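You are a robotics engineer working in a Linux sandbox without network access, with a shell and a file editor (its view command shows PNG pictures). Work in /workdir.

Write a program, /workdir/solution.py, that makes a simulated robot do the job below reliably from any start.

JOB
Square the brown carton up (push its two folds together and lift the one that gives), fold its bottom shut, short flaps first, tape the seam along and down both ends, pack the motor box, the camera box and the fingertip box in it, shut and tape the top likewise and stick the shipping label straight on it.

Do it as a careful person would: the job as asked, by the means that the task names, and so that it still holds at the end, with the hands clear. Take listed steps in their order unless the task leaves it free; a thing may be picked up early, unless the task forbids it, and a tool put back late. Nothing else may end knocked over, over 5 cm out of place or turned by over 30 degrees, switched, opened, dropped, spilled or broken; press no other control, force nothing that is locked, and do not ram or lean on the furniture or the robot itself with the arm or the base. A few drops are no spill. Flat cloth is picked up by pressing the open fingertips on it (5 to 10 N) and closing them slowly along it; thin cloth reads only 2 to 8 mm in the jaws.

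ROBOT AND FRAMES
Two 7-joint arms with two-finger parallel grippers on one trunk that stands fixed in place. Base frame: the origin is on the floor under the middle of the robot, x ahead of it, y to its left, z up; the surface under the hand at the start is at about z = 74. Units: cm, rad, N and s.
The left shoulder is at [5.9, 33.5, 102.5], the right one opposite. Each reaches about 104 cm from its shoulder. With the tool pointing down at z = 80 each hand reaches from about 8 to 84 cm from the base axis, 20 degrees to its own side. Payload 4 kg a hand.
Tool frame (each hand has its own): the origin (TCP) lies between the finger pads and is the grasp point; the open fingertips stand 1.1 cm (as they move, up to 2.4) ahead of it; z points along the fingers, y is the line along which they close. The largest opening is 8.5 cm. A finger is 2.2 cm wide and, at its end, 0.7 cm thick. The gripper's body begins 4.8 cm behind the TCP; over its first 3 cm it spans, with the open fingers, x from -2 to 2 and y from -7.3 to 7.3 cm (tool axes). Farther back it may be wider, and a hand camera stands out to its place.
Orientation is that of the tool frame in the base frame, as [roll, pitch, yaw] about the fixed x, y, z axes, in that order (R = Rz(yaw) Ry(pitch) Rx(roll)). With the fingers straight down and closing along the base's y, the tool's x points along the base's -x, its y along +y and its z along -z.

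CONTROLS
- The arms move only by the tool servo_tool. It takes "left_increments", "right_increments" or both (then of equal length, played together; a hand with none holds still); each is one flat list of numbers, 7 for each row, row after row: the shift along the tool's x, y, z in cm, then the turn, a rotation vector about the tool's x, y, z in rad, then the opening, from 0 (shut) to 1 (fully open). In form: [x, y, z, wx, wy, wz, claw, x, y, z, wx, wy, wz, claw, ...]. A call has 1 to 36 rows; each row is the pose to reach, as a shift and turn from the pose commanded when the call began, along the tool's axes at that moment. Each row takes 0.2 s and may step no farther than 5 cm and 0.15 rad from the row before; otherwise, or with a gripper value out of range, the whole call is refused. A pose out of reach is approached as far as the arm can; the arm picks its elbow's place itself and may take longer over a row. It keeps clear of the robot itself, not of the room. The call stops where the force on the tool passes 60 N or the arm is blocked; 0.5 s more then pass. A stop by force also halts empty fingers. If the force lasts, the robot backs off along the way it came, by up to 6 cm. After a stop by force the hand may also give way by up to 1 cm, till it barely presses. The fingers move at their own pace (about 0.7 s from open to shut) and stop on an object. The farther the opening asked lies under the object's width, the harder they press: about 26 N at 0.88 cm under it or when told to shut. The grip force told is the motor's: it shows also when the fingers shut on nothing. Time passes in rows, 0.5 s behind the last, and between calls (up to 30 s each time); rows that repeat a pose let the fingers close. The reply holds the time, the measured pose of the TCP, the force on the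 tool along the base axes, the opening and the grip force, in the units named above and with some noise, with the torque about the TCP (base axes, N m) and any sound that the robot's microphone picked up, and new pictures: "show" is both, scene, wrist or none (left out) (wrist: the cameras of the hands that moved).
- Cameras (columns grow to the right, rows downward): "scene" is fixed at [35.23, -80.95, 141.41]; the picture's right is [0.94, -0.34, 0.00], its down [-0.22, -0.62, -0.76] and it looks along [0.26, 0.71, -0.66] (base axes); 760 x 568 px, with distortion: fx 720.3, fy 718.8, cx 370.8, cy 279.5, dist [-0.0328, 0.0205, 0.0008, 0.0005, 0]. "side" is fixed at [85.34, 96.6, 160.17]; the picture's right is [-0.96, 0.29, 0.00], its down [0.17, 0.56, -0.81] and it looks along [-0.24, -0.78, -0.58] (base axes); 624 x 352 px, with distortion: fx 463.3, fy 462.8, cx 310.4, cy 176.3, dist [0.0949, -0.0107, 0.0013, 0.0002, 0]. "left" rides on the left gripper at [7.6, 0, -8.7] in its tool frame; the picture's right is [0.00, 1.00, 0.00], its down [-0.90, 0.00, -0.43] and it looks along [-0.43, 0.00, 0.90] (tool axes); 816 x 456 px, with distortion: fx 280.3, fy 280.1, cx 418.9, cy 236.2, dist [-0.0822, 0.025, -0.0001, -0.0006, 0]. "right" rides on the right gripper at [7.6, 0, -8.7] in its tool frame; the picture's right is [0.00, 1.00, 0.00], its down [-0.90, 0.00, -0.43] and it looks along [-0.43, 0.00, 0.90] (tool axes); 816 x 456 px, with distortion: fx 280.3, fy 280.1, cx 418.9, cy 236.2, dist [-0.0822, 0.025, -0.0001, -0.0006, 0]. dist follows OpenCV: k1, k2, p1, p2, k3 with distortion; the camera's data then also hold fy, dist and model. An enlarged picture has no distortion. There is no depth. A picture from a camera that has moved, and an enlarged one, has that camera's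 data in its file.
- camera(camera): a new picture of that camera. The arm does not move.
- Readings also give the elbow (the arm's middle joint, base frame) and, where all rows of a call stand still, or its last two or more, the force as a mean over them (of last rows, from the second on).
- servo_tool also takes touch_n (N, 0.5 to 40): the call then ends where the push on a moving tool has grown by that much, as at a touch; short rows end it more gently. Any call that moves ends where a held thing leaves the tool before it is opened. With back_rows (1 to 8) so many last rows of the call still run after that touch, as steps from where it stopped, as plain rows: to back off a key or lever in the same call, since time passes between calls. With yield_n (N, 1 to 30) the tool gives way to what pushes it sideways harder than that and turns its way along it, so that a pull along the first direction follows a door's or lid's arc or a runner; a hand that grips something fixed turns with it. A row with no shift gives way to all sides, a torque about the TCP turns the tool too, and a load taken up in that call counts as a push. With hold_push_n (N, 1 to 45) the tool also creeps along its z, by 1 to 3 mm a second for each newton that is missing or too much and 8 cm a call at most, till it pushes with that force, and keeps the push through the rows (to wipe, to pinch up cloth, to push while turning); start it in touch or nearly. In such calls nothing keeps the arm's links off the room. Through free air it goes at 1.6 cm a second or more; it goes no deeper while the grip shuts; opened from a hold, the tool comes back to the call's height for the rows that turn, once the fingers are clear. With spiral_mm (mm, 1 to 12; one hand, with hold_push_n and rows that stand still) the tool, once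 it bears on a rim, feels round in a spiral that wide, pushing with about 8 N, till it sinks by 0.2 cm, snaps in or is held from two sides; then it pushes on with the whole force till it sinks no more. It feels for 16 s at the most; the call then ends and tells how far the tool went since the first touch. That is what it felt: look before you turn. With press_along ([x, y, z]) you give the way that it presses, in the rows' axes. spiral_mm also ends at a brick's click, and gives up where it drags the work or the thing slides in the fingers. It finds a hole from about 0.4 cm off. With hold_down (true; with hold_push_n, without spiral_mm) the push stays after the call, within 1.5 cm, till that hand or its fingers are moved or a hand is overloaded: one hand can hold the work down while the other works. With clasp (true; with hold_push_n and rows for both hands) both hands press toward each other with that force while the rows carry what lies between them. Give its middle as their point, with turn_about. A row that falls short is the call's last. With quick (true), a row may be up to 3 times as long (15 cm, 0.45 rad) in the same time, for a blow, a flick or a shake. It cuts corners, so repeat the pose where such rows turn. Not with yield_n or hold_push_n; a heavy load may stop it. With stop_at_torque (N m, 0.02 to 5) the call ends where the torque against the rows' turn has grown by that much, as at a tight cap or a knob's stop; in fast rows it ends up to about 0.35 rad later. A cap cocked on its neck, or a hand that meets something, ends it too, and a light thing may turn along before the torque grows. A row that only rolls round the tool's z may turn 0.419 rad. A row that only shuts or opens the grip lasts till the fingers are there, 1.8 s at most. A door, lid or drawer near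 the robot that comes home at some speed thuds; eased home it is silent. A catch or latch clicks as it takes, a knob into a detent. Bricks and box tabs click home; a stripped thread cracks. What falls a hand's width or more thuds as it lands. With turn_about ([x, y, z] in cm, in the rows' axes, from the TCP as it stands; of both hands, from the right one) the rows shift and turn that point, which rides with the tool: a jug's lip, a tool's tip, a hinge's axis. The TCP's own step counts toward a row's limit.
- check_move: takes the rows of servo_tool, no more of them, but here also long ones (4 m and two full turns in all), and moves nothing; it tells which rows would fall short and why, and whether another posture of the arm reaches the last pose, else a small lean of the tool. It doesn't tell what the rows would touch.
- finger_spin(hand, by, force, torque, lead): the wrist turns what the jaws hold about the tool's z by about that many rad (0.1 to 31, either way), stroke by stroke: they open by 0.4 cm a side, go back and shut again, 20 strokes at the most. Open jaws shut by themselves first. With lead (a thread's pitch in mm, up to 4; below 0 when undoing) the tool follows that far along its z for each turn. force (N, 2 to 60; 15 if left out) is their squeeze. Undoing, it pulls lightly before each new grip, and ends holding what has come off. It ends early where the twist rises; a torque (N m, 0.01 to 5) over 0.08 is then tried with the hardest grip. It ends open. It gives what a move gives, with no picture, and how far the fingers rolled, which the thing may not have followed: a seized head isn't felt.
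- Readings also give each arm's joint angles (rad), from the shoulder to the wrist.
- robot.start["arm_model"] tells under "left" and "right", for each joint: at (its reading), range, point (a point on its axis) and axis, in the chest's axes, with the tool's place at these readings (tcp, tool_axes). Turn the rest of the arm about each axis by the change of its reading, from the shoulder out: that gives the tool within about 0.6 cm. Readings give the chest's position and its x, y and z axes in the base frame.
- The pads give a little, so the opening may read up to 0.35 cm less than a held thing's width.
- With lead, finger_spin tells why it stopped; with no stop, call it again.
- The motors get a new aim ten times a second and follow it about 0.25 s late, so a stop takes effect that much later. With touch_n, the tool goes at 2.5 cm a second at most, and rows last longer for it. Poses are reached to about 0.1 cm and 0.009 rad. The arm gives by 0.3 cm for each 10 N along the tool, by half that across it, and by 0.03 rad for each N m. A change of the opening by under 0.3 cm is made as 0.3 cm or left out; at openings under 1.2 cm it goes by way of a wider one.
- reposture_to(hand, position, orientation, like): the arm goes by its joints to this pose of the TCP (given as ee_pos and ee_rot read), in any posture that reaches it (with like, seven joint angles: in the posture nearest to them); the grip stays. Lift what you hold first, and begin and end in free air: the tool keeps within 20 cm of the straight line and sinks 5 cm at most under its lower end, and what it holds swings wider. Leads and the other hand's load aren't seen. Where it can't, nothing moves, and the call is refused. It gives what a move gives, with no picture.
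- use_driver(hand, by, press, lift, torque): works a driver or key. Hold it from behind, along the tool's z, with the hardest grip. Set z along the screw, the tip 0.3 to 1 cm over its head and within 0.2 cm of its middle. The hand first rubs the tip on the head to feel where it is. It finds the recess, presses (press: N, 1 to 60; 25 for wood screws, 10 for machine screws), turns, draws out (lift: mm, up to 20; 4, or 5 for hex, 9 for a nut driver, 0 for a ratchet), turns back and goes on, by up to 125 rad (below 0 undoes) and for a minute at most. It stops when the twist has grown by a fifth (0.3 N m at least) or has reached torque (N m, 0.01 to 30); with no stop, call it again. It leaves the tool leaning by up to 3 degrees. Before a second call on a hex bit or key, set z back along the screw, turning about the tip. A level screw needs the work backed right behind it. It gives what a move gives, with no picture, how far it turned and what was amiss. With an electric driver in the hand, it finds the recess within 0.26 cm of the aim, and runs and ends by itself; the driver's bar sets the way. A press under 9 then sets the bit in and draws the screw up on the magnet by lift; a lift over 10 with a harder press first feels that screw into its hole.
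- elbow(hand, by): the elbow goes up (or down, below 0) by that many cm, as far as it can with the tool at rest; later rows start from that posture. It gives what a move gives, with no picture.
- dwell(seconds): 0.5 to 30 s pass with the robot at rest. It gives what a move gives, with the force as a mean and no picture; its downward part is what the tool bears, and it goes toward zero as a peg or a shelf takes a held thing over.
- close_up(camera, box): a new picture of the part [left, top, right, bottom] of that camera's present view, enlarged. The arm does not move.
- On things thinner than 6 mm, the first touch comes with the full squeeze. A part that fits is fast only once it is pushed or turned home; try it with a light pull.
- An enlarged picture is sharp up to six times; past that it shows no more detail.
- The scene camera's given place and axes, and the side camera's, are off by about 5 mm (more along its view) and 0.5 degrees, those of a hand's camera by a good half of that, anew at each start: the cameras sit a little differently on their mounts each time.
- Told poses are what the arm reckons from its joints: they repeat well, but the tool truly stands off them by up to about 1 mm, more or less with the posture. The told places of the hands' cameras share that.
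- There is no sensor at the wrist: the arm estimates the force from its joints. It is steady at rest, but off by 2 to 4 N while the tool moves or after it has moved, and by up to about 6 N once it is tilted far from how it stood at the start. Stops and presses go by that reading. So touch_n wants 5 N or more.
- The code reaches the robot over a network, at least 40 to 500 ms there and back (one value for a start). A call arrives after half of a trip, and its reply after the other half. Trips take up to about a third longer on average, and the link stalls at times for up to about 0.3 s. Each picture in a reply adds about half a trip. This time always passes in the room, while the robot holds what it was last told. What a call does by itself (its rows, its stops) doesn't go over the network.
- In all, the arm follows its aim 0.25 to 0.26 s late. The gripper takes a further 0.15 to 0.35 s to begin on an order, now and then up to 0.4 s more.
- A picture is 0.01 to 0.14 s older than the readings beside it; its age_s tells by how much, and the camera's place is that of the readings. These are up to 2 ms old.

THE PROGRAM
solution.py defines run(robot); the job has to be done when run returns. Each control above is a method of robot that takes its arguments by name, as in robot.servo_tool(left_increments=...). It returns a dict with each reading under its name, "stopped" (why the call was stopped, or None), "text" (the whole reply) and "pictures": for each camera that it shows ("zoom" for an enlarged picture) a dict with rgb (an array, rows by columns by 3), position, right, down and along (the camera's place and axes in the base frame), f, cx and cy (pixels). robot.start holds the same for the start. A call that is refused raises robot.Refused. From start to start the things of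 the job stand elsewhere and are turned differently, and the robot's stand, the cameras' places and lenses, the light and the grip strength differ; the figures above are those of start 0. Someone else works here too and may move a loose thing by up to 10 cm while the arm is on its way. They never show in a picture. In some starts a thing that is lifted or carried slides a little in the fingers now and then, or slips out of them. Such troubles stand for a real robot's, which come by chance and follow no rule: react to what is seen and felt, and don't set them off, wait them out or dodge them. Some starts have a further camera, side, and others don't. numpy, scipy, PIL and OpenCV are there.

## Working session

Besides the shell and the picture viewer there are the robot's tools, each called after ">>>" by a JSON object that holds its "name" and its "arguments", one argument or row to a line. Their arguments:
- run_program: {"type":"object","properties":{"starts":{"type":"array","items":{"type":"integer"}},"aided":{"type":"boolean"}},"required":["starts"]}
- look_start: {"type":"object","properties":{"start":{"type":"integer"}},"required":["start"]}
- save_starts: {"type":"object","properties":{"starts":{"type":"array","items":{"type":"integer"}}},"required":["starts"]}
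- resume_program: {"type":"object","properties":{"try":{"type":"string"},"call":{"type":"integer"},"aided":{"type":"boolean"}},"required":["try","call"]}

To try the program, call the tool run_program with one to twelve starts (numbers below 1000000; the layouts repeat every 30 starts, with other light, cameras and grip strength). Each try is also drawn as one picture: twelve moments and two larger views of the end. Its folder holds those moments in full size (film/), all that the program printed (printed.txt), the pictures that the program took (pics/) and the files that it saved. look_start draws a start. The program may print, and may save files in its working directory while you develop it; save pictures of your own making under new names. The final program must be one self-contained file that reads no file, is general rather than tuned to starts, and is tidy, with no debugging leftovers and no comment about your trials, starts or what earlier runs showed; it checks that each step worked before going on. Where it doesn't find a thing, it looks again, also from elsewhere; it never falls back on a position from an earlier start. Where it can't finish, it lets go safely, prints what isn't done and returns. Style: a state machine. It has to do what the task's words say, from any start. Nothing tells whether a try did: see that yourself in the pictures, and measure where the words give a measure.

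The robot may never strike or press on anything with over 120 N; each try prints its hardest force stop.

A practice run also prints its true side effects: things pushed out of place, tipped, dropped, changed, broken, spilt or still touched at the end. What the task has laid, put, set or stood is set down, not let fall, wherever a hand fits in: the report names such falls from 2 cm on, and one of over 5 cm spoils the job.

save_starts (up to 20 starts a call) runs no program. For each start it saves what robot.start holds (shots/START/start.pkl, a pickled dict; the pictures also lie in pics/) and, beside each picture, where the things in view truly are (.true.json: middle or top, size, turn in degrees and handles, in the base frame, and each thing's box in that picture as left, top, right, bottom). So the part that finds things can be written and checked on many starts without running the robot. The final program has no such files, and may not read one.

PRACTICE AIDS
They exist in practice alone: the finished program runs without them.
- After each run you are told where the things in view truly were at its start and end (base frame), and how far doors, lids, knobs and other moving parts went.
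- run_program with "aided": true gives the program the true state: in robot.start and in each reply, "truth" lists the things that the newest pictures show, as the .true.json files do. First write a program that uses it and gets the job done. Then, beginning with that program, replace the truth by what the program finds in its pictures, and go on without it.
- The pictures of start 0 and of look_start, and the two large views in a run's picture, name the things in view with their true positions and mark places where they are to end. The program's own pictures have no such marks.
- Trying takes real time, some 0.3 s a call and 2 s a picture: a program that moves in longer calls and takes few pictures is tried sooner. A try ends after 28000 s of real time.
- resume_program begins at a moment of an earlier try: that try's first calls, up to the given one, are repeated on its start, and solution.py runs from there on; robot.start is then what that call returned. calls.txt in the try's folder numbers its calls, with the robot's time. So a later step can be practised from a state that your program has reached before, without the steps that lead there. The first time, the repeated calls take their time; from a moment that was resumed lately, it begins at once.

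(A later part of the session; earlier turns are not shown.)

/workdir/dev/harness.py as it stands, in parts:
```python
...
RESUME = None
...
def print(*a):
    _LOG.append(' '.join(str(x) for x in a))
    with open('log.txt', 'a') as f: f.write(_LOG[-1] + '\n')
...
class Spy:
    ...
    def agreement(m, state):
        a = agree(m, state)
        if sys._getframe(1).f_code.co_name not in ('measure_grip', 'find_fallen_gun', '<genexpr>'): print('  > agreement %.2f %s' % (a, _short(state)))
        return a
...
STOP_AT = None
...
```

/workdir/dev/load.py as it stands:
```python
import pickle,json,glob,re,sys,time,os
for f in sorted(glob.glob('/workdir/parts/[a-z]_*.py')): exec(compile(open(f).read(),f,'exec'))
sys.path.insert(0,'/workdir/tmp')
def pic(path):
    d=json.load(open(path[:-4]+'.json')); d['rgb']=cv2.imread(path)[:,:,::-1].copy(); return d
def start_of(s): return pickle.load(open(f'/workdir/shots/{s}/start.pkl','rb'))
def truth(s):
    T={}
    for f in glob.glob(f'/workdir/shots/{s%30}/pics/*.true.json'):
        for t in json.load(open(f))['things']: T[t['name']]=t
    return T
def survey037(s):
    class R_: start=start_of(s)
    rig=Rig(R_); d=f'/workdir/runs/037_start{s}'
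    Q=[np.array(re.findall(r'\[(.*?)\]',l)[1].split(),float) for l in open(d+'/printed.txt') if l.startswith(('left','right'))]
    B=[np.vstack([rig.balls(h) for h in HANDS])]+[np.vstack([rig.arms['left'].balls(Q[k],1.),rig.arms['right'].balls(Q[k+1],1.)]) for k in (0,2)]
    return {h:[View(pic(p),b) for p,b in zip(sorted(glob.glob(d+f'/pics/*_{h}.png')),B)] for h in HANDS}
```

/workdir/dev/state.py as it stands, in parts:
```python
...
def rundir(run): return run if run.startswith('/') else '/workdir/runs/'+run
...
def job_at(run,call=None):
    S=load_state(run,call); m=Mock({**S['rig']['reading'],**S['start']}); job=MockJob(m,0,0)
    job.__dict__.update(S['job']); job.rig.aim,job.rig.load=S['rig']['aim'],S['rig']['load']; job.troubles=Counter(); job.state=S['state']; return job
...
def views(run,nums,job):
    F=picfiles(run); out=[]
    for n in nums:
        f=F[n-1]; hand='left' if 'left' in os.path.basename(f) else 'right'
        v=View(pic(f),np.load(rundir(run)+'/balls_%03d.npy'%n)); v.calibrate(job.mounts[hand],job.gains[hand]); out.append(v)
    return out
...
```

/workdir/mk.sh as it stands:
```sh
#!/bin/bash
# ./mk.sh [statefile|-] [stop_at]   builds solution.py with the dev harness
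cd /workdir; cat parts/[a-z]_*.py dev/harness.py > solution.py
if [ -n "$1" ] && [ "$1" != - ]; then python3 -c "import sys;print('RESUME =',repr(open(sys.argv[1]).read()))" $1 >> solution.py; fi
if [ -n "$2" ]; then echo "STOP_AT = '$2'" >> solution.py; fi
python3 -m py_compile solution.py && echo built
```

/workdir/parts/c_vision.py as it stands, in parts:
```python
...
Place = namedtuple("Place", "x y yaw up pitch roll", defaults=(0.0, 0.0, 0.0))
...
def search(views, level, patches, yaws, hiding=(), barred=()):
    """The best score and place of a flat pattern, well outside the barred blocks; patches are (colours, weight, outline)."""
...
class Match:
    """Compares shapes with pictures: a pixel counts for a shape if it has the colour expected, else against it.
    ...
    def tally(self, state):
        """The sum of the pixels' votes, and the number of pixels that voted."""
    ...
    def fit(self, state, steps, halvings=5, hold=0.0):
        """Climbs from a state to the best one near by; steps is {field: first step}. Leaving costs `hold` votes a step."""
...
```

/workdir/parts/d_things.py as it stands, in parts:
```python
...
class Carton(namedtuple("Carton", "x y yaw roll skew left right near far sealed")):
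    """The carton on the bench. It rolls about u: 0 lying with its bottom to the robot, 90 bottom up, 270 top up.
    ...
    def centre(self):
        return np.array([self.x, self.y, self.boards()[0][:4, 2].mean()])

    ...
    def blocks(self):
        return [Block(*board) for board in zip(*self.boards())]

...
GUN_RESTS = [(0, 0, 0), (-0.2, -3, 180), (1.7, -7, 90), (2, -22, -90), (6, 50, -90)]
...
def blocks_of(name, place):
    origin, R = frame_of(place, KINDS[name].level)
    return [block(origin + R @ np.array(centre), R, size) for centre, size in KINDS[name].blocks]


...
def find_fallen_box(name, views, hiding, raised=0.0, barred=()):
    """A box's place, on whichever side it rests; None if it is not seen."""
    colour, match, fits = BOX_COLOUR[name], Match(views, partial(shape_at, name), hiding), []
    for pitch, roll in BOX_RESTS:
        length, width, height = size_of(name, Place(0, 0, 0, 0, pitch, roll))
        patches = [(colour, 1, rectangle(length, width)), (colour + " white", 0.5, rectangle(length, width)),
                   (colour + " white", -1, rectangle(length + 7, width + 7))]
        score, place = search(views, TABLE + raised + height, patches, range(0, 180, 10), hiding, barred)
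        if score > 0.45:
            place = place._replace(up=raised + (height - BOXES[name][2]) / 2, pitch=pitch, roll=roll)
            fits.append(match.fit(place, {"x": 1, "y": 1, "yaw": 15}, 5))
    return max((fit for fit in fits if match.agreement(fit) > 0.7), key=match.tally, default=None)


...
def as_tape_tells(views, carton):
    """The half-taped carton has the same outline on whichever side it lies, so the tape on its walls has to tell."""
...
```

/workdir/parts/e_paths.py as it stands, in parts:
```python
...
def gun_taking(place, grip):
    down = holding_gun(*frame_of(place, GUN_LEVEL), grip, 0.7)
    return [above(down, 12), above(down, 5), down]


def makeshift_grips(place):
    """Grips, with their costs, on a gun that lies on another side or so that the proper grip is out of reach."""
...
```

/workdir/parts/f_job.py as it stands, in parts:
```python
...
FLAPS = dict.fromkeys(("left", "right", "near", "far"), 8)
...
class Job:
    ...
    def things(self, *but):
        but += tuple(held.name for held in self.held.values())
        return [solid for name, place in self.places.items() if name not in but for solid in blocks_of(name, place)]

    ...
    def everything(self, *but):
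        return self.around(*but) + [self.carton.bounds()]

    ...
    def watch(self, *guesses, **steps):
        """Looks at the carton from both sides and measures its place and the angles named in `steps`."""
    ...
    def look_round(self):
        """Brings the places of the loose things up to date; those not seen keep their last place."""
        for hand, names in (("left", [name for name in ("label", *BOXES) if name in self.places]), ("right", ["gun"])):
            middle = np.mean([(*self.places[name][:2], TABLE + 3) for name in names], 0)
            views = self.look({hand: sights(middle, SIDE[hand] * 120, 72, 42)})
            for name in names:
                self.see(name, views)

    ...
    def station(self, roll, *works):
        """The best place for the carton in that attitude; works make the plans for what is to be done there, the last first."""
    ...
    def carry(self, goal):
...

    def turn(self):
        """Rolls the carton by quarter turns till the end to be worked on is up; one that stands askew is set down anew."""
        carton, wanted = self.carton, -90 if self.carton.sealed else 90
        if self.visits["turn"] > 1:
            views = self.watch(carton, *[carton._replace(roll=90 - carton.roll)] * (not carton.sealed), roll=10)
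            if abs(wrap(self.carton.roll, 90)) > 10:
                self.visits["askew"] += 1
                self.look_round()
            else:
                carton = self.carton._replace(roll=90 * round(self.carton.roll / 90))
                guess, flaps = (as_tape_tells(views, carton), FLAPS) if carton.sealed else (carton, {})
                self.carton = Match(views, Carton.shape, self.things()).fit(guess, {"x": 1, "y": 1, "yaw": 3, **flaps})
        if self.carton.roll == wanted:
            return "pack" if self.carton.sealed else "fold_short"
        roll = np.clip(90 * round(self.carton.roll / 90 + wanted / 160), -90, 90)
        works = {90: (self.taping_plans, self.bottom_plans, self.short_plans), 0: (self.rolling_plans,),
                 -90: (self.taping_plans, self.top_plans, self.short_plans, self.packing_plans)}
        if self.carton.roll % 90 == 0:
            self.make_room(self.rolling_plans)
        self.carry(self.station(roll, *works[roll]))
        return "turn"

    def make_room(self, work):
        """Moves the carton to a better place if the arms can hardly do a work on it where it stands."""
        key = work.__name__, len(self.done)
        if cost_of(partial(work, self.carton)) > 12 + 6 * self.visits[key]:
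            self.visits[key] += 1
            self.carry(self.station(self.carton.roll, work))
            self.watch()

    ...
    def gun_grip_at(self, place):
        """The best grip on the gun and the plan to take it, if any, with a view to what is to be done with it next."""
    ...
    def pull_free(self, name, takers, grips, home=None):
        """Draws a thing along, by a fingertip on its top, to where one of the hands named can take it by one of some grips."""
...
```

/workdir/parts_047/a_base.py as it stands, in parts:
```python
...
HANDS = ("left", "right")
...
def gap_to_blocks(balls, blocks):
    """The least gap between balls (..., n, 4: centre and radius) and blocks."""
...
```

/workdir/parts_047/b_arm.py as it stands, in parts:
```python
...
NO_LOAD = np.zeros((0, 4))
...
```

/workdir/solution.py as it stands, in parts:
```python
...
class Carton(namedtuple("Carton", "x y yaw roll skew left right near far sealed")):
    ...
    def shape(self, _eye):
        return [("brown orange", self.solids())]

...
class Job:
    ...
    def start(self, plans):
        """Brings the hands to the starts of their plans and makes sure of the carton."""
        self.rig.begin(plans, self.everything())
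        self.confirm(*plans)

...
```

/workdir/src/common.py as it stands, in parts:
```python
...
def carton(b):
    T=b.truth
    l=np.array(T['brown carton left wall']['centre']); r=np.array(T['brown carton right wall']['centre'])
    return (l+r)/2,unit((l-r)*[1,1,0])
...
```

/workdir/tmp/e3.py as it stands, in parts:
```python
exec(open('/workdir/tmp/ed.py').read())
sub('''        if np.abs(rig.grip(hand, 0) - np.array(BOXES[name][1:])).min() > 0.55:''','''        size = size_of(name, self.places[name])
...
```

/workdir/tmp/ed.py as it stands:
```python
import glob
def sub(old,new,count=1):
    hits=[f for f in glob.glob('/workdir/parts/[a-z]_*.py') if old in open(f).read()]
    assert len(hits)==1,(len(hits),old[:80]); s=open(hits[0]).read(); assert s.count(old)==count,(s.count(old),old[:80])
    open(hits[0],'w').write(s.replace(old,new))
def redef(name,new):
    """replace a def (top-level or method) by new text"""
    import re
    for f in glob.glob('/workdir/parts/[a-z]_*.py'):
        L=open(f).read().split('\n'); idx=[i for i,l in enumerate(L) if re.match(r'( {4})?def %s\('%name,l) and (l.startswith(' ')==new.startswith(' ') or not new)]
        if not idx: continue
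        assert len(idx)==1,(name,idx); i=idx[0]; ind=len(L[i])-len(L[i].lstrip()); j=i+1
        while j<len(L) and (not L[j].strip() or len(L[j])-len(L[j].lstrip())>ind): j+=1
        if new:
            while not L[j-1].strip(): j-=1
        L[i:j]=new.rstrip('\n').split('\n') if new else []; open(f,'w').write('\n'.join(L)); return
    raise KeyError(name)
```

```bash
cd /workdir; cat > tmp/h7.py <<'E'
exec(open('/workdir/dev/state.py').read())
for run in sys.argv[1:]:
    L=open(rundir(run)+'/log.txt').read().split('\n'); last=None; st=None; out=[]
    for l in L:
        m=re.search(r'#(\d+) pic(\d+)',l)
        if m: last=int(m.group(1)),int(m.group(2))
        if l.startswith('=='): st=l.split()[1]; call=int(l.split()[3])
        if '> watch Carton' in l and st=='turn':
            job=job_at(run,call); V=views(run,[last[1]-1,last[1]],job); c=job.carton; match=Match(V,Carton.shape,job.things())
            fits=[match.fit(g,{"x":3,"y":3,"yaw":8,"roll":10},6) for g in [c]+[c._replace(roll=90-c.roll)]*(not c.sealed)]
            b=max(fits,key=lambda f:match.tally(f)[0]); out.append('%d->%.1f(%.2f)'%(c.roll,b.roll,match.agreement(b)))
    print(run,*out)
E
python3 tmp/h7.py 047_start14 047_start12 047_start15 047_start19 047_start20 047_start25 047_start6 > tmp/a.txt & python3 tmp/h7.py 045_start1 045_start5 045_start9 045_start2 045_start4 045_start7 045_start11 > tmp/b.txt; wait; cat tmp/a.txt tmp/b.txt; sed -n 1,39p dev/mock.py | cut -c1-240
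```

```text
047_start14 90->64.5(0.96)
047_start12 90->90.0(0.96) 90->90.2(0.96) 0->0.0(0.95) -90->-75.3(0.91)
047_start15 90->90.0(0.97) 90->90.0(0.97) 0->0.0(0.95) -90->-68.9(0.91)
047_start19 90->90.0(0.97) 90->90.0(0.97) 0->0.0(0.97) -90->-70.9(0.92)
047_start20 90->90.3(0.96) 90->90.0(0.97) 0->0.0(0.96) -90->-89.4(0.96)
047_start25 90->90.0(0.97) 90->90.0(0.97) 0->0.0(0.94) -90->-93.8(0.96)
047_start6 90->90.0(0.97) 90->90.0(0.97) 0->0.0(0.95) -90->-80.0(0.94)
045_start1 90->90.3(0.97) 90->90.0(0.97) 0->0.0(0.96) -90->-91.6(0.96)
045_start5 90->90.0(0.96) 90->90.0(0.97) 0->-0.9(0.96) -90->-92.2(0.96)
045_start9 90->90.0(0.97) 90->90.2(0.97) 0->0.0(0.95) -90->-76.2(0.92)
045_start2 90->90.0(0.96) 90->90.0(0.97) 0->0.0(0.95) -90->-79.7(0.93)
045_start4 90->90.0(0.96) 90->90.0(0.97) 0->0.0(0.96) -90->-70.0(0.91)
045_start7 90->90.0(0.96) 90->90.0(0.97) 0->0.0(0.96) -90->-84.8(0.95)
045_start11 90->90.3(0.96) 90->90.0(0.97) 0->1.2(0.94) -90->-92.5(0.97)
# kinematic mock: plans everything on a layout, believing every step
exec(open('/workdir/dev/load.py').read())
import traceback
class Refused(Exception): pass
class Mock:
    Refused=Refused
    def __init__(s,start):
        s.start=start; s.arms={h:Arm(start['arm_model'][h],np.array(start['chest position']),np.array(start['chest axes'])) for h in HANDS}
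        s.q={h:np.array(start[h+'_joint angles']) for h in HANDS}; s.w={h:8.5 for h in HANDS}; s.cmd={h:s.fk(h) for h in HANDS}; s.t=0; s.calls=0; s.job=None; s.least=(99,); s.tracks={}
    def fk(s,h):
        p,R,_,_=s.arms[h].forward(s.q[h][None]); return p[0],R[0]
    def reply(s):
        r={'stopped':None,'text':'','clock':s.t}; s.calls+=1
        for h in HANDS:
            p,R=s.fk(h); r.update({h+'_ee_pos':p,h+'_ee_rot':Rotation.from_matrix(R).as_euler('xyz'),h+'_force':np.zeros(3),h+'_gripper_width':s.w[h],h+'_joint angles':s.q[h]})
        return r
    def servo_tool(s,left_increments=None,right_increments=None,**k):
        for h,inc in (('left',left_increments),('right',right_increments)):
            if inc is None: continue
            rows=np.array(inc).reshape(-1,7); p0,R0=s.cmd[h]; assert len(rows)<=36
            if np.linalg.norm(np.diff(np.vstack([np.zeros(3),rows[:,:3]]),axis=0),axis=1).max()>5: raise Refused('step')
            for r in rows:
                p,R=p0+R0@r[:3],R0@Rotation.from_rotvec(r[3:6]).as_matrix()
                s.q[h]=s.arms[h].solve(p[None],R[None],s.q[h][None],2)[0][0]
            s.q[h]=s.arms[h].solve(p[None],R[None],s.q[h][None],2)[0][0]
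            s.cmd[h]=p,R; s.w[h]=max(r[6]*8.5,s.job.jaw(h))
        s.t+=.8+.2*len(rows); return s.reply()
    def dwell(s,seconds): s.t+=seconds; return s.reply()
    def reposture_to(s,hand,position,orientation,like):
        s.t+=1.3+np.abs(np.array(like)-s.q[hand]).max()/.45
        if hand in s.job.held:
            P,R,_,_=s.arms[hand].forward(np.linspace(s.q[hand],like,9)); c=P+R@s.job.rig.load[hand][:,:3].mean(0); s.tracks.setdefault((s.job.held[hand].name,len(s.job.done),s.job.taped),[]).append(c)
        pass; s.q[hand]=np.array(like); s.cmd[hand]=s.fk(hand); return s.reply()
def layout(s):
    T=truth(s); P={}
    mt=next((T['masking tape']['centre'] for _ in [0] if 'masking tape' in T),None)
    if mt is None:
        mt={0:(63.5,32),1:(48.5,22),5:(48.5,27),14:(58.5,22),23:(68.5,22),19:(53.5,32)}[s%30]
    for n in BOXES: P[n]=Place(*T[n]['centre'][:2],T[n]['yaw'])
```

```bash
cd /workdir; cat > tmp/e4.py <<'E'
exec(open('/workdir/tmp/ed.py').read())
redef('turn','''    def turn(self):
        """Rolls the carton by quarter turns till the end to be worked on is up; one that stands askew is set down anew."""
        wanted = -90 if self.carton.sealed else 90
        if self.visits["turn"] > 1:
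            self.watch_rolled()
        if self.carton.roll == wanted:
            return "pack" if self.carton.sealed else "fold_short"
        if self.carton.roll % 90:
            self.visits["askew"] += 1
            self.look_round()
        else:
            self.make_room(self.rolling_plans)
        roll = np.clip(90 * round(self.carton.roll / 90 + 0.55 * np.sign(wanted)), -90, 90)
        works = {90: (self.taping_plans, self.bottom_plans, self.short_plans), 0: (self.rolling_plans,),
                 -90: (self.taping_plans, self.top_plans, self.short_plans, self.packing_plans)}
        self.carry(self.station(roll, *works[roll]))
        return "turn"

    def watch_rolled(self):
        """Like watch, for a carton that may lie on another side than thought, or have come down on something."""
        sealed = self.carton.sealed
        views = self.watch() if sealed else self.watch(self.carton, self.carton._replace(roll=90 - self.carton.roll))
        match = Match(views, Carton.shape, self.things())
        if sealed:
            self.carton = match.fit(as_tape_tells(views, self.carton), {"x": 1, "y": 1, "yaw": 3, **FLAPS})
        askew = match.fit(self.carton, {"x": 3, "y": 1, "yaw": 3, "roll": 10})
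        if abs(askew.roll - self.carton.roll) > 12 and match.agreement(askew) > match.agreement(self.carton) + 0.025:
            self.carton = askew
''')
sub('''{"x": 1, "y": 1, "yaw": 15}, 5))''','''{"x": 1, "y": 1, "yaw": 15}, 5, hold=30))''')
E
python3 tmp/e4.py; ./mk.sh;  cat > tmp/h7.py <<'E'
exec(open('/workdir/dev/state.py').read())
for run in sys.argv[1:]:
    L=open(rundir(run)+'/log.txt').read().split('\n'); last=None; st=None; out=[]
    for l in L:
        m=re.search(r'#(\d+) pic(\d+)',l)
        if m: last=int(m.group(1)),int(m.group(2))
        if l.startswith('=='): st=l.split()[1]; call=int(l.split()[3])
        if '> watch Carton' in l and st=='turn':
            job=job_at(run,call); V=views(run,[last[1]-1,last[1]],job); c=job.carton; match=Match(V,Carton.shape,job.things())
            c=match.fit(c,{"x":3,"y":3,"yaw":8},6)
            if c.sealed: c=match.fit(c,{"x": 1, "y": 1, "yaw": 3, **FLAPS})
            b=match.fit(c, {"x": 3, "y": 1, "yaw": 3, "roll": 10})
            out.append('%d->%.1f(%.3f %.3f)'%(c.roll,b.roll,match.agreement(c),match.agreement(b)))
    print(run,*out)
E
python3 tmp/h7.py 047_start14 047_start12 047_start15 047_start19 047_start6 > tmp/a.txt & python3 tmp/h7.py 045_start9 045_start2 045_start4 045_start7 > tmp/b.txt; wait; cat tmp/a.txt tmp/b.txt
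cat > tmp/h8.py <<'E'
exec(open('/workdir/dev/state.py').read())
run,call=sys.argv[1].split('@'); rg=np.random.default_rng(int(sys.argv[2])); N=int(sys.argv[3])
base=job_at(run,int(call) if call else None); home=base.gun_home
def fresh():
    job=job_at(run,int(call) if call else None); b=job.bench.blocks; b[-1]=b[-1]._replace(centre=b[-1].centre-[0,14,0]); job.held={}; job.rig.load=dict.fromkeys(HANDS,NO_LOAD); job.fallen={'gun'}; job.make_sure=lambda *a:None; return job
mesh=np.array(list(product((-.8,0,.8),repeat=3)))
for n in range(N):
    job=fresh()
    while N>1:
        rest=GUN_RESTS[rg.choice(5,p=[.35,.25,.15,.2,.05])]
        p=Place(rg.uniform(job.bench.front+8,job.bench.front+46),rg.uniform(home.y-8,5),rg.uniform(0,360),*rest)
        pts=np.vstack([s.centre+(mesh*s.half)@s.R.T for s in blocks_of('gun',p)])
        if gap_to_blocks(np.pad(pts,((0,0),(0,1))),job.everything('gun'))>0 and pts[:,0].min()>job.bench.front-6: job.places['gun']=p; break
    out=[]; t=time.time()
    for k in range(4):
        p=job.places['gun']; out.append(np.round(p[:2]).astype(int).tolist())
        g,plan=job.gun_grip_at(p)
        if plan: out.append('OK %.1f'%plan.cost); break
        try: job.pull_free('gun',['right'],[gun_taking(p,g)[-1] for _,g in makeshift_grips(p)],home)
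        except Trouble as e: out.append(str(e)); break
    print('yaw %d roll %d pitch %d'%(p.yaw,p.roll,p.pitch),*out,'%.0fs'%(time.time()-t),flush=True)
print('carton',np.round(job.carton[:3]),'home',np.round(home[:2]),'front',job.bench.front,'leaflet',job.bench.blocks[0].centre.round())
E
(for r in 047_start10@ 047_start26@; do python3 tmp/h8.py $r 0 1; done) > tmp/a.txt 2>&1 & (for r in 047_start20@190 047_start16@258; do python3 tmp/h8.py $r 0 1; done) > tmp/b.txt 2>&1; wait; cat tmp/a.txt tmp/b.txt
```

```text
built
047_start14 90->65.0(0.912 0.963)
047_start12 90->90.0(0.962 0.963) 90->90.0(0.968 0.968) 0->0.0(0.970 0.970) -90->-90.0(0.970 0.970)
047_start15 90->90.0(0.972 0.972) 90->90.0(0.973 0.973) 0->0.0(0.971 0.971) -90->-90.0(0.968 0.968)
047_start19 90->90.0(0.967 0.968) 90->90.0(0.974 0.974) 0->0.0(0.977 0.977) -90->-90.0(0.973 0.973)
047_start6 90->90.0(0.970 0.970) 90->90.0(0.970 0.971) 0->0.0(0.975 0.975) -90->-90.9(0.973 0.971)
045_start9 90->90.0(0.974 0.974) 90->90.0(0.977 0.977) 0->0.0(0.975 0.975) -90->-90.0(0.970 0.970)
045_start2 90->90.0(0.959 0.960) 90->90.0(0.971 0.971) 0->0.0(0.976 0.976) -90->-90.0(0.971 0.971)
045_start4 90->90.0(0.959 0.959) 90->90.0(0.972 0.972) 0->0.6(0.972 0.972) -90->-90.0(0.972 0.972)
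045_start7 90->90.0(0.963 0.963) 90->90.0(0.966 0.966) 0->0.0(0.975 0.975) -90->-90.0(0.971 0.971)
yaw 83 roll 0 pitch 0 [69, -59] [54, -55] OK 5.7 2s
carton [ 48. -18.  16.] home [ 46. -55.] front 24.0 leaflet [ 76. -20.  87.]
yaw 16 roll 178 pitch -1 [56, -37] [44, -57] OK 5.7 3s
carton [ 48. -24.  15.] home [ 46. -60.] front 24.0 leaflet [ 76. -26.  87.]
yaw 325 roll 173 pitch -3 [68, -17] [68, -24] OK 7.4 2s
carton [ 48. -22.  18.] home [ 56. -65.] front 33.5 leaflet [ 82. -40.  87.]
yaw 242 roll 0 pitch 0 [65, -22] [59, -45] OK 2.2 2s
carton [ 48. -18.  17.] home [ 46. -55.] front 24.0 leaflet [ 75. -21.  87.]
```

```bash
cd /workdir; python3 tmp/h8.py 047_start10@ 1 40 > tmp/a.txt 2>&1 & python3 tmp/h8.py 047_start20@190 2 40 > tmp/b.txt 2>&1; wait; for f in tmp/a.txt tmp/b.txt; do echo "direct: $(grep -cE 'pitch -?[0-9]+ \[[^]]*\] OK' $f), ok: $(grep -c OK $f)"; grep -vE 'pitch -?[0-9]+ \[[^]]*\] OK' $f; done
```

```text
direct: 36, ok: 40
yaw 259 roll 0 pitch 0 [32, -19] [38, -42] OK 7.9 3s
yaw 207 roll 0 pitch 0 [44, -41] [47, -52] OK 2.2 3s
yaw 0 roll 0 pitch 0 [37, 4] [41, 3] OK 1.8 3s
yaw 243 roll 180 pitch -3 [56, -37] [51, -46] OK 6.6 3s
carton [ 48. -18.  16.] home [ 46. -55.] front 24.0 leaflet [ 76. -20.  87.]
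direct: 39, ok: 40
yaw 143 roll -90 pitch -22 [51, -2] [62, -13] OK 8.5 3s
carton [ 48. -22.  18.] home [ 56. -65.] front 33.5 leaflet [ 82. -40.  87.]
```

```bash
cd /workdir; cat mk.sh; sed -n 1,12p dev/harness.py | cut -c1-260; sed -n '93,140p' dev/harness.py | cut -c1-260; for x in 10:127 26:182 20:172 16:242 6:285 25:344 14:80; do s=${x%:*}; c=${x#*:}; ls runs/047_start$s/state_* | awk -F_ -v c=$c '$3+0>=c' | head -3 | tr '\n' ' '; echo; done; grep -n "^inject" -A1 runs/047_start6/log.txt | cut -c1-80
```

```text
#!/bin/bash
# ./mk.sh [statefile|-] [stop_at]   builds solution.py with the dev harness
cd /workdir; cat parts/[a-z]_*.py dev/harness.py > solution.py
if [ -n "$1" ] && [ "$1" != - ]; then python3 -c "import sys;print('RESUME =',repr(open(sys.argv[1]).read()))" $1 >> solution.py; fi
if [ -n "$2" ]; then echo "STOP_AT = '$2'" >> solution.py; fi
python3 -m py_compile solution.py && echo built


# ---- dev harness
import sys, traceback, time
RESUME = None
_LOG = []
def print(*a):
    _LOG.append(' '.join(str(x) for x in a))
    with open('log.txt', 'a') as f: f.write(_LOG[-1] + '\n')
def _r(x, n=1): return np.round(np.array(x, float), n).tolist()
class Spy:
    def __init__(s, robot, n=0):
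        return a
    Match.agreement = agreement
    travel = job.rig.travel
    def tr(hand, plan, blocks):
        if len(plan.path) > 1: print('  > plan %s #%d cost %.1f' % (hand, plan.index, plan.cost))
        return travel(hand, plan, blocks)
    job.rig.travel = tr
    for fn in _WATCHED:
        def wrapf(f, fn=fn):
            def g(*a, **k):
                r = f(*a, **k); print('  >', fn, _r(r, 2) if isinstance(r, np.ndarray) else r.front if isinstance(r, Bench) else _short(r) if isinstance(r, tuple) else r); return r
            return g
        if fn in globals(): globals()[fn] = wrapf(globals()[fn])
    snap = job.snap
    def sn(*a, **k):
        v = snap(*a, **k); np.save('balls_%03d.npy' % spy.pics, v.robot_balls); return v
    job.snap = sn
_WATCHED = ('tape_contrasts', 'label_on', 'find_bench', 'find_flat_carton', 'tape_shows')
def run(robot):
    spy = Spy(robot); state = 'survey'
    if RESUME:
        S = eval(RESUME, {**globals(), 'array': lambda x, shape=None, dtype=float: np.array(x, dtype).reshape(shape or np.shape(x)), 'float64': np.float64, 'nan': np.nan}); spy.n = S['n']; state = S['state']
        spy.start = {**S['rig']['reading'], **S['start']}
    job = spy.job = Job(spy)
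    if RESUME:
        job.__dict__.update(S['job']); job.rig.aim, job.rig.load = S['rig']['aim'], S['rig']['load']; job.troubles = Counter()
        job.held = {h: Held(n, 2.2, None) if isinstance(n, str) else n for h, n in job.held.items()}; job.gun_home = job.gun_home or job.places['gun']
        job.places.setdefault('pen pot', Place(job.gun_home.x + 1.4, job.gun_home.y - 17, 0))
    _hook(job, spy)
    if STOP_AT:
        def stop(): raise SystemExit
        setattr(job, STOP_AT, stop)
    try: job.run(state)
    except SystemExit: print('stopped for dev')
    except Exception: print(traceback.format_exc())
    sys.stdout.write('\n'.join([l[:110] for l in _LOG if not l.startswith((' ', '=='))][-5:])[-420:] + '\n')
STOP_AT = None
INJECT, SALT = {}, 0
runs/047_start10/state_130_tape.txt runs/047_start10/state_131_return_gun.txt runs/047_start10/state_132_fetch_gun.txt 
runs/047_start26/state_184_tape.txt runs/047_start26/state_185_return_gun.txt runs/047_start26/state_186_fetch_gun.txt 
runs/047_start20/state_172_return_gun.txt runs/047_start20/state_173_fetch_gun.txt runs/047_start20/state_182_fetch_gun.txt 
runs/047_start16/state_242_return_gun.txt runs/047_start16/state_243_fetch_gun.txt runs/047_start16/state_250_fetch_gun.txt 
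runs/047_start6/state_296_stow.txt runs/047_start6/state_300_pack.txt runs/047_start6/state_300_stow.txt 
runs/047_start25/state_345_pack.txt runs/047_start25/state_345_stow.txt runs/047_start25/state_357_pack.txt 
runs/047_start14/state_081_turn.txt runs/047_start14/state_086_fold_short.txt runs/047_start14/state_096_fold_short.txt 
464:inject camera box stow:11 [47.0, -8.0, 100.0]
465-  #299 762s stow:11 repo r[47.3, -7.5, 100.0] F[-0.0, -1.0, -0.0] w0.00 STOP
```

```bash
cd /workdir; cat > mk.sh <<'E'
#!/bin/bash
# ./mk.sh [statefile[:stop] ...]   builds solution.py with the dev harness
cd /workdir; cat parts/[a-z]_*.py dev/harness.py > solution.py
for a in "$@"; do python3 -c "import sys;f,_,s=sys.argv[1].partition(':');print('RESUMES.append(%r)'%((open(f).read(),s),))" $a >> solution.py; done
python3 -m py_compile solution.py && echo built
E
python3 - <<'E'
s=open('/workdir/dev/harness.py').read()
s=s.replace("RESUME = None\n","RESUMES = []\n")
a=s.index("    if RESUME:\n        S = eval"); b=s.index("        spy.start = {")
s=s[:a]+"""    RESUME, stop_at = bool(RESUMES), STOP_AT
    if RESUME:
        names = {**globals(), 'array': lambda x, shape=None, dtype=float: np.array(x, dtype).reshape(shape or np.shape(x)), 'float64': np.float64, 'nan': np.nan}
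        S, stop_at = min(((eval(text, names), stop) for text, stop in RESUMES), key=lambda e: abs(e[0]['rig']['reading']['clock'] - robot.start['clock'])); spy.n = S['n']; state = S['state']
"""+s[b:]
s=s.replace("    if STOP_AT:\n","    if stop_at:\n").replace("setattr(job, STOP_AT, stop)","setattr(job, stop_at, stop)")
open('/workdir/dev/harness.py','w').write(s)
E
./mk.sh runs/047_start10/state_132_fetch_gun.txt:turn runs/047_start26/state_186_fetch_gun.txt:turn runs/047_start20/state_173_fetch_gun.txt:turn runs/047_start16/state_243_fetch_gun.txt:turn runs/047_start6/state_300_pack.txt:fold_short runs/047_start25/state_345_pack.txt:fold_short runs/047_start14/state_081_turn.txt:fold_bottom; grep -o "'clock': [0-9.]*" solution.py
```

```text
built
```

```bash
cd /workdir; grep -o "clock.\{0,14\}" solution.py | tail -9; grep -n "def _save" -A8 dev/harness.py | cut -c1-250; grep -n "'reading'" dev/harness.py | cut -c1-330
```

```text
clock'] - robot.sta
clock'])); spy.n = 
clock\': 379.5, \'l
clock\': 439.3, \'l
clock\': 403.3, \'l
clock\': 586.3, \'l
clock\': 764.6, \'l
clock\': 1039.1, \'
clock\': 240.1, \'l
116:        S, stop_at = min(((eval(text, names), stop) for text, stop in RESUMES), key=lambda e: abs(e[0]['rig']['reading']['clock'] - robot.start['clock'])); spy.n = S['n']; state = S['state']
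117:        spy.start = {**S['rig']['reading'], **S['start']}
```

>>> {"name": "resume_program", "arguments": {
  "try": "047_start10",
  "call": 132,
  "aided": true
}}

```text
start 10: the program ran to its end; ended at 918 s after 226 calls; force stops 0; side effects: none; picture: runs/048_start10/film.png
truly, at the start (base frame, cm): brown carton middle [42.5, -10.9, 74.2], turned -90.0 degrees; motor box middle [34.6, 29.6, 76.0], turned 46.0 degrees; brown carton inside top [38.0, -10.9, 83.4], turned -90.0 degrees; camera box middle [28.1, 7.8, 75.7], turned -62.0 degrees; fingertip box middle [42.6, 16.1, 75.5], turned -121.0 degrees; shipping label middle [54.0, 13.0, 81.5], turned -90.0 degrees; brown carton back top flap middle [52.2, -29.1, 75.2], turned to 0.0 degrees (shut 90.0, open 0.0); brown carton back wall middle [42.5, -29.1, 75.2], turned to 178.0 degrees (shut 90.0, open 0.0); brown carton right top flap middle [51.8, -31.0, 74.5], turned to -0.0 degrees (shut 90.0, open 0.0); brown carton front top flap middle [52.2, -10.9, 74.2], turned to 0.0 degrees (shut 90.0, open 0.0); brown carton right wall middle [42.5, -31.0, 74.5], turned to 2.0 degrees (shut 90.0, open 0.0); brown carton left top flap middle [51.8, -9.0, 74.9], turned to 0.0 degrees (shut 90.0, open 0.0); label feeder middle [56.6, 13.0, 77.7], turned -90.0 degrees; brown carton left wall middle [42.5, -9.0, 74.9], turned to 2.0 degrees (shut 90.0, open 0.0); brown carton back bottom flap middle [32.8, -29.1, 75.2], turned to 0.0 degrees (shut 90.0, open 0.0); masking tape middle [53.5, 32.0, 75.2], turned -90.0 degrees
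truly, at the end (base frame, cm): brown carton middle [38.8, -19.5, 88.2], turned -72.0 degrees; motor box middle [34.6, 29.6, 76.0], turned 46.0 degrees; camera box middle [28.1, 7.8, 75.7], turned -62.0 degrees; fingertip box middle [42.6, 16.1, 75.5], turned -121.0 degrees; shipping label middle [54.0, 13.0, 81.5], turned -90.0 degrees; brown carton right bottom flap middle [49.9, -23.1, 92.6], turned to 94.4 degrees (shut 90.0, open 0.0); brown carton right wall middle [51.2, -27.6, 88.2], turned to 88.3 degrees (shut 90.0, open 0.0); brown carton front bottom flap middle [42.4, -18.4, 96.1], turned to 53.4 degrees (shut 90.0, open 0.0); red tape gun middle [45.0, -54.4, 76.7], turned 82.0 degrees; brown carton back bottom flap middle [53.1, -15.5, 96.1], turned to 53.4 degrees (shut 90.0, open 0.0); brown carton right top flap middle [51.1, -27.5, 79.0], turned to 1.2 degrees (shut 90.0, open 0.0); brown carton left bottom flap middle [45.6, -10.7, 92.5], turned to 95.0 degrees (shut 90.0, open 0.0); masking tape middle [53.5, 32.0, 75.2], turned -90.0 degrees; brown carton back wall middle [56.7, -14.3, 88.2], turned to 91.7 degrees (shut 90.0, open 0.0); brown carton front top flap middle [38.9, -19.5, 78.6], turned to 0.8 degrees (shut 90.0, open 0.0); pen pot middle [46.5, -71.7, 78.9], turned -86.0 degrees
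truly, parts that move: brown carton back top flap turns from 90 (shut) to 0 (open) degrees: 0 at the start, 0 to 1.3 on the way, 1 at the end; brown carton back wall turns from 90 (shut) to 0 (open) degrees: 178 at the start, 45 to 178 on the way, 91.7 at the end; brown carton right top flap turns from 90 (shut) to 0 (open) degrees: -0 at the start, -0 to 1.2 on the way, 1.2 at the end; brown carton front top flap turns from 90 (shut) to 0 (open) degrees: 0 at the start, 0 to 0.8 on the way, 0.8 at the end; brown carton right wall turns from 90 (shut) to 0 (open) degrees: 2 at the start, 2 to 135 on the way, 88.3 at the end; brown carton left top flap turns from 90 (shut) to 0 (open) degrees: 0 at the start, 0 to 0 on the way, -0 at the end; brown carton left wall turns from 90 (shut) to 0 (open) degrees: 2 at the start, 2 to 135 on the way, 88.3 at the end; brown carton back bottom flap turns from 90 (shut) to 0 (open) degrees: 0 at the start, 0 to 90.5 on the way, 53.4 at the end
fetch_gun: the gun has been moved
fetch_gun: the gun has been moved
fetch_gun: the gun has been moved
Not done: tape the bottom, pack the motor box, pack the camera box, pack the fingertip box, shut the top, tape
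```

>>> {"name": "resume_program", "arguments": {
  "try": "047_start26",
  "call": 186,
  "aided": true
}}

```text
start 26: the program ran to its end; ended at 771 s after 170 calls; force stops 0; side effects: none; picture: runs/049_start26/film.png
truly, at the start (base frame, cm): brown carton middle [47.1, -20.7, 74.2], turned -92.0 degrees; motor box middle [28.0, 2.8, 76.0], turned -9.0 degrees; brown carton inside top [42.7, -20.6, 83.4], turned -92.0 degrees; camera box middle [42.0, 16.6, 75.7], turned 97.0 degrees; fingertip box middle [44.7, 0.6, 75.5], turned 85.0 degrees; shipping label middle [54.0, 8.0, 81.5], turned -90.0 degrees; brown carton back top flap middle [56.2, -39.2, 75.2], turned to 0.0 degrees (shut 90.0, open 0.0); label feeder middle [56.6, 8.0, 77.7], turned -90.0 degrees; brown carton back wall middle [46.5, -38.9, 75.2], turned to 178.0 degrees (shut 90.0, open 0.0); brown carton right top flap middle [55.8, -41.1, 74.5], turned to -0.0 degrees (shut 90.0, open 0.0); brown carton right wall middle [46.5, -40.8, 74.5], turned to 2.0 degrees (shut 90.0, open 0.0); brown carton front top flap middle [56.8, -21.0, 74.2], turned to 0.0 degrees (shut 90.0, open 0.0); brown carton left top flap middle [56.5, -19.1, 74.9], turned to 0.0 degrees (shut 90.0, open 0.0); brown carton left wall middle [47.2, -18.8, 74.9], turned to 2.0 degrees (shut 90.0, open 0.0); masking tape middle [53.5, 27.0, 75.2], turned -90.0 degrees; brown carton back bottom flap middle [36.9, -38.6, 75.2], turned to 0.0 degrees (shut 90.0, open 0.0)
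truly, at the end (base frame, cm): brown carton middle [38.7, -24.9, 88.2], turned -74.0 degrees; motor box middle [28.0, 2.8, 76.0], turned -9.0 degrees; brown carton inside top [47.6, -22.3, 92.7], turned -74.0 degrees; camera box middle [42.0, 16.6, 75.7], turned 97.0 degrees; fingertip box middle [44.7, 0.6, 75.5], turned 85.0 degrees; shipping label middle [54.0, 8.0, 81.5], turned -90.0 degrees; red tape gun middle [45.7, -59.8, 76.9], turned 10.0 degrees; pen pot middle [47.5, -77.0, 78.9], turned -90.0 degrees; label feeder middle [56.6, 8.0, 77.7], turned -90.0 degrees; masking tape middle [53.5, 27.0, 75.2], turned -90.0 degrees; brown carton left wall middle [44.7, -11.9, 88.2], turned to 87.9 degrees (shut 90.0, open 0.0); brown carton left bottom flap middle [45.8, -16.4, 92.7], turned to 93.1 degrees (shut 90.0, open 0.0); brown carton right wall middle [50.8, -33.4, 88.2], turned to 87.9 degrees (shut 90.0, open 0.0); brown carton left top flap middle [44.7, -11.9, 79.0], turned to -0.0 degrees (shut 90.0, open 0.0); brown carton right bottom flap middle [49.7, -28.9, 92.6], turned to 93.5 degrees (shut 90.0, open 0.0); brown carton back bottom flap middle [52.3, -21.7, 93.3], turned to 90.1 degrees (shut 90.0, open 0.0)
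truly, parts that move: brown carton back top flap turns from 90 (shut) to 0 (open) degrees: 0 at the start, -0.5 to 1.2 on the way, 0.9 at the end; brown carton back wall turns from 90 (shut) to 0 (open) degrees: 178 at the start, 45 to 178 on the way, 92.1 at the end; brown carton right top flap turns from 90 (shut) to 0 (open) degrees: -0 at the start, -0 to 1.2 on the way, 1 at the end; brown carton right wall turns from 90 (shut) to 0 (open) degrees: 2 at the start, 2 to 135 on the way, 87.9 at the end; brown carton front top flap turns from 90 (shut) to 0 (open) degrees: 0 at the start, 0 to 2.1 on the way, 1 at the end; brown carton left top flap turns from 90 (shut) to 0 (open) degrees: 0 at the start, 0 to 0 on the way, -0 at the end; brown carton left wall turns from 90 (shut) to 0 (open) degrees: 2 at the start, 2 to 135 on the way, 87.9 at the end; brown carton back bottom flap turns from 90 (shut) to 0 (open) degrees: 0 at the start, -1.5 to 90.4 on the way, 90.1 at the end
tape: the right hand meets nothing to press on
stopped for dev
```

>>> {"name": "resume_program", "arguments": {
  "try": "047_start14",
  "call": 81,
  "aided": true
}}

```text
start 14: the program ran to its end; ended at 371 s after 44 calls; force stops 0; side effects: none; picture: runs/050_start14/film.png
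truly, at the start (base frame, cm): brown carton middle [52.0, -25.6, 74.2], turned -82.0 degrees; motor box middle [44.7, -4.2, 76.0], turned 102.0 degrees; brown carton inside top [47.6, -26.2, 83.4], turned -82.0 degrees; camera box middle [32.6, 12.3, 75.7], turned 59.0 degrees; fingertip box middle [41.0, 12.9, 75.5], turned 88.0 degrees; shipping label middle [65.1, -3.9, 81.5], turned -91.0 degrees; brown carton back bottom flap middle [45.0, -45.0, 75.2], turned to 0.0 degrees (shut 90.0, open 0.0); brown carton back wall middle [54.6, -43.6, 75.2], turned to 178.0 degrees (shut 90.0, open 0.0); brown carton right bottom flap middle [45.6, -46.8, 74.5], turned to -0.0 degrees (shut 90.0, open 0.0); brown carton right wall middle [54.8, -45.5, 74.5], turned to 2.0 degrees (shut 90.0, open 0.0); brown carton back top flap middle [64.1, -42.2, 75.2], turned to 0.0 degrees (shut 90.0, open 0.0); brown carton right top flap middle [64.0, -44.2, 74.5], turned to -0.0 degrees (shut 90.0, open 0.0); red tape gun middle [50.9, -64.6, 76.9], turned 10.0 degrees; brown carton front bottom flap middle [42.4, -27.0, 74.2], turned to 0.0 degrees (shut 90.0, open 0.0); brown carton left bottom flap middle [42.5, -25.0, 74.9], turned to 0.0 degrees (shut 90.0, open 0.0); brown carton left wall middle [51.7, -23.7, 74.9], turned to 2.0 degrees (shut 90.0, open 0.0)
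truly, at the end (base frame, cm): brown carton middle [41.6, -26.5, 88.2], turned -72.0 degrees; motor box middle [44.7, -4.2, 76.0], turned 102.0 degrees; brown carton inside top [50.5, -23.6, 92.7], turned -72.0 degrees; camera box middle [32.6, 12.3, 75.7], turned 59.0 degrees; fingertip box middle [41.0, 12.9, 75.5], turned 88.0 degrees; shipping label middle [65.1, -3.9, 81.5], turned -91.0 degrees; brown carton front bottom flap middle [41.5, -26.5, 97.9], turned to -1.4 degrees (shut 90.0, open 0.0); brown carton right bottom flap middle [52.8, -30.2, 92.0], turned to 101.1 degrees (shut 90.0, open 0.0); brown carton left bottom flap middle [48.4, -17.7, 92.0], turned to 101.1 degrees (shut 90.0, open 0.0); brown carton back bottom flap middle [59.6, -21.4, 97.9], turned to -1.5 degrees (shut 90.0, open 0.0); brown carton right wall middle [54.0, -34.6, 88.2], turned to 87.8 degrees (shut 90.0, open 0.0); brown carton left wall middle [47.1, -13.3, 88.2], turned to 87.8 degrees (shut 90.0, open 0.0); brown carton back wall middle [59.5, -21.4, 88.2], turned to 92.2 degrees (shut 90.0, open 0.0); brown carton right top flap middle [54.0, -34.5, 79.0], turned to 1.4 degrees (shut 90.0, open 0.0); brown carton left top flap middle [47.1, -13.2, 79.0], turned to -1.2 degrees (shut 90.0, open 0.0); brown carton front top flap middle [41.6, -26.5, 78.6], turned to 0.1 degrees (shut 90.0, open 0.0)
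truly, parts that move: brown carton back bottom flap turns from 90 (shut) to 0 (open) degrees: 0 at the start, -1.5 to 0 on the way, -1.5 at the end; brown carton back wall turns from 90 (shut) to 0 (open) degrees: 178 at the start, 45 to 178 on the way, 92.2 at the end; brown carton right bottom flap turns from 90 (shut) to 0 (open) degrees: -0 at the start, -0 to 161 on the way, 101.1 at the end; brown carton right wall turns from 90 (shut) to 0 (open) degrees: 2 at the start, 2 to 135 on the way, 87.8 at the end; brown carton back top flap turns from 90 (shut) to 0 (open) degrees: 0 at the start, -2.7 to 0.5 on the way, 0.5 at the end; brown carton right top flap turns from 90 (shut) to 0 (open) degrees: -0 at the start, -0 to 1.7 on the way, 1.4 at the end; brown carton front bottom flap turns from 90 (shut) to 0 (open) degrees: 0 at the start, -1.4 to 0.1 on the way, -1.4 at the end; brown carton left bottom flap turns from 90 (shut) to 0 (open) degrees: 0 at the start, 0 to 159.7 on the way, 101.1 at the end
stopped for dev
```

>>> {"name": "resume_program", "arguments": {
  "try": "047_start6",
  "call": 300,
  "aided": true
}}

```text
start 6: the program ran to its end; ended at 913 s after 77 calls; force stops 0; side effects: none; picture: runs/051_start6/film.png
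truly, at the start (base frame, cm): brown carton middle [52.1, -26.3, 74.2], turned -96.0 degrees; motor box middle [39.3, -1.8, 76.0], turned -77.0 degrees; brown carton inside top [47.6, -25.9, 83.4], turned -96.0 degrees; camera box middle [49.5, 2.5, 75.7], turned 138.0 degrees; fingertip box middle [52.8, -8.2, 75.5], turned -162.0 degrees; shipping label middle [65.5, -2.0, 81.5], turned -56.0 degrees; brown carton back bottom flap middle [40.6, -43.4, 75.2], turned to 0.0 degrees (shut 90.0, open 0.0); brown carton back wall middle [50.3, -44.4, 75.2], turned to 178.0 degrees (shut 90.0, open 0.0); brown carton right bottom flap middle [40.8, -45.4, 74.5], turned to -0.0 degrees (shut 90.0, open 0.0); brown carton right wall middle [50.1, -46.3, 74.5], turned to 2.0 degrees (shut 90.0, open 0.0); label feeder middle [67.7, -0.6, 77.7], turned -56.0 degrees; brown carton back top flap middle [59.9, -45.4, 75.2], turned to 0.0 degrees (shut 90.0, open 0.0); brown carton right top flap middle [59.3, -47.2, 74.5], turned to -0.0 degrees (shut 90.0, open 0.0); brown carton front bottom flap middle [42.4, -25.3, 74.2], turned to 0.0 degrees (shut 90.0, open 0.0); brown carton left bottom flap middle [43.0, -23.5, 74.9], turned to 0.0 degrees (shut 90.0, open 0.0); masking tape middle [63.5, 17.0, 75.2], turned -90.0 degrees
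truly, at the end (base frame, cm): brown carton middle [57.1, -28.8, 79.2], turned -83.0 degrees; motor box middle [51.7, -26.0, 76.7], turned -174.0 degrees; brown carton inside top [47.9, -29.8, 74.8], turned -83.0 degrees; camera box middle [43.6, -26.7, 78.0], turned 101.0 degrees; fingertip box middle [51.6, -32.8, 76.2], turned -169.0 degrees; shipping label middle [65.5, -2.0, 81.5], turned -56.0 degrees; brown carton front top flap middle [57.0, -28.8, 88.9], turned to 1.0 degrees (shut 90.0, open 0.0); brown carton right top flap middle [49.2, -41.2, 88.5], turned to -0.0 degrees (shut 90.0, open 0.0); brown carton back top flap middle [38.8, -31.4, 88.9], turned to 1.1 degrees (shut 90.0, open 0.0); brown carton left top flap middle [46.6, -19.0, 88.5], turned to -0.0 degrees (shut 90.0, open 0.0); brown carton right wall middle [49.2, -41.2, 79.2], turned to 88.3 degrees (shut 90.0, open 0.0); brown carton back wall middle [38.7, -31.4, 79.2], turned to 91.7 degrees (shut 90.0, open 0.0); brown carton left wall middle [46.6, -19.0, 79.2], turned to 88.3 degrees (shut 90.0, open 0.0); brown carton right bottom flap middle [48.5, -36.6, 74.6], turned to 89.9 degrees (shut 90.0, open 0.0); brown carton front bottom flap middle [52.5, -29.3, 74.2], turned to 90.2 degrees (shut 90.0, open 0.0); brown carton back bottom flap middle [43.3, -30.9, 74.2], turned to 90.0 degrees (shut 90.0, open 0.0)
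truly, parts that move: brown carton back bottom flap turns from 90 (shut) to 0 (open) degrees: 0 at the start, 0 to 90.4 on the way, 90 at the end; brown carton back wall turns from 90 (shut) to 0 (open) degrees: 178 at the start, 45 to 178 on the way, 91.7 at the end; brown carton right bottom flap turns from 90 (shut) to 0 (open) degrees: -0 at the start, -0 to 161.7 on the way, 89.9 at the end; brown carton right wall turns from 90 (shut) to 0 (open) degrees: 2 at the start, 2 to 135 on the way, 88.3 at the end; brown carton back top flap turns from 90 (shut) to 0 (open) degrees: 0 at the start, 0 to 1.3 on the way, 1.1 at the end; brown carton right top flap turns from 90 (shut) to 0 (open) degrees: -0 at the start, -0 to -0 on the way, -0 at the end; brown carton front bottom flap turns from 90 (shut) to 0 (open) degrees: 0 at the start, 0 to 90.4 on the way, 90.2 at the end; brown carton left bottom flap turns from 90 (shut) to 0 (open) degrees: 0 at the start, 0 to 158.7 on the way, 89.9 at the end
stow: the carton has been moved
stow: the carton has been moved
stopped for dev
```

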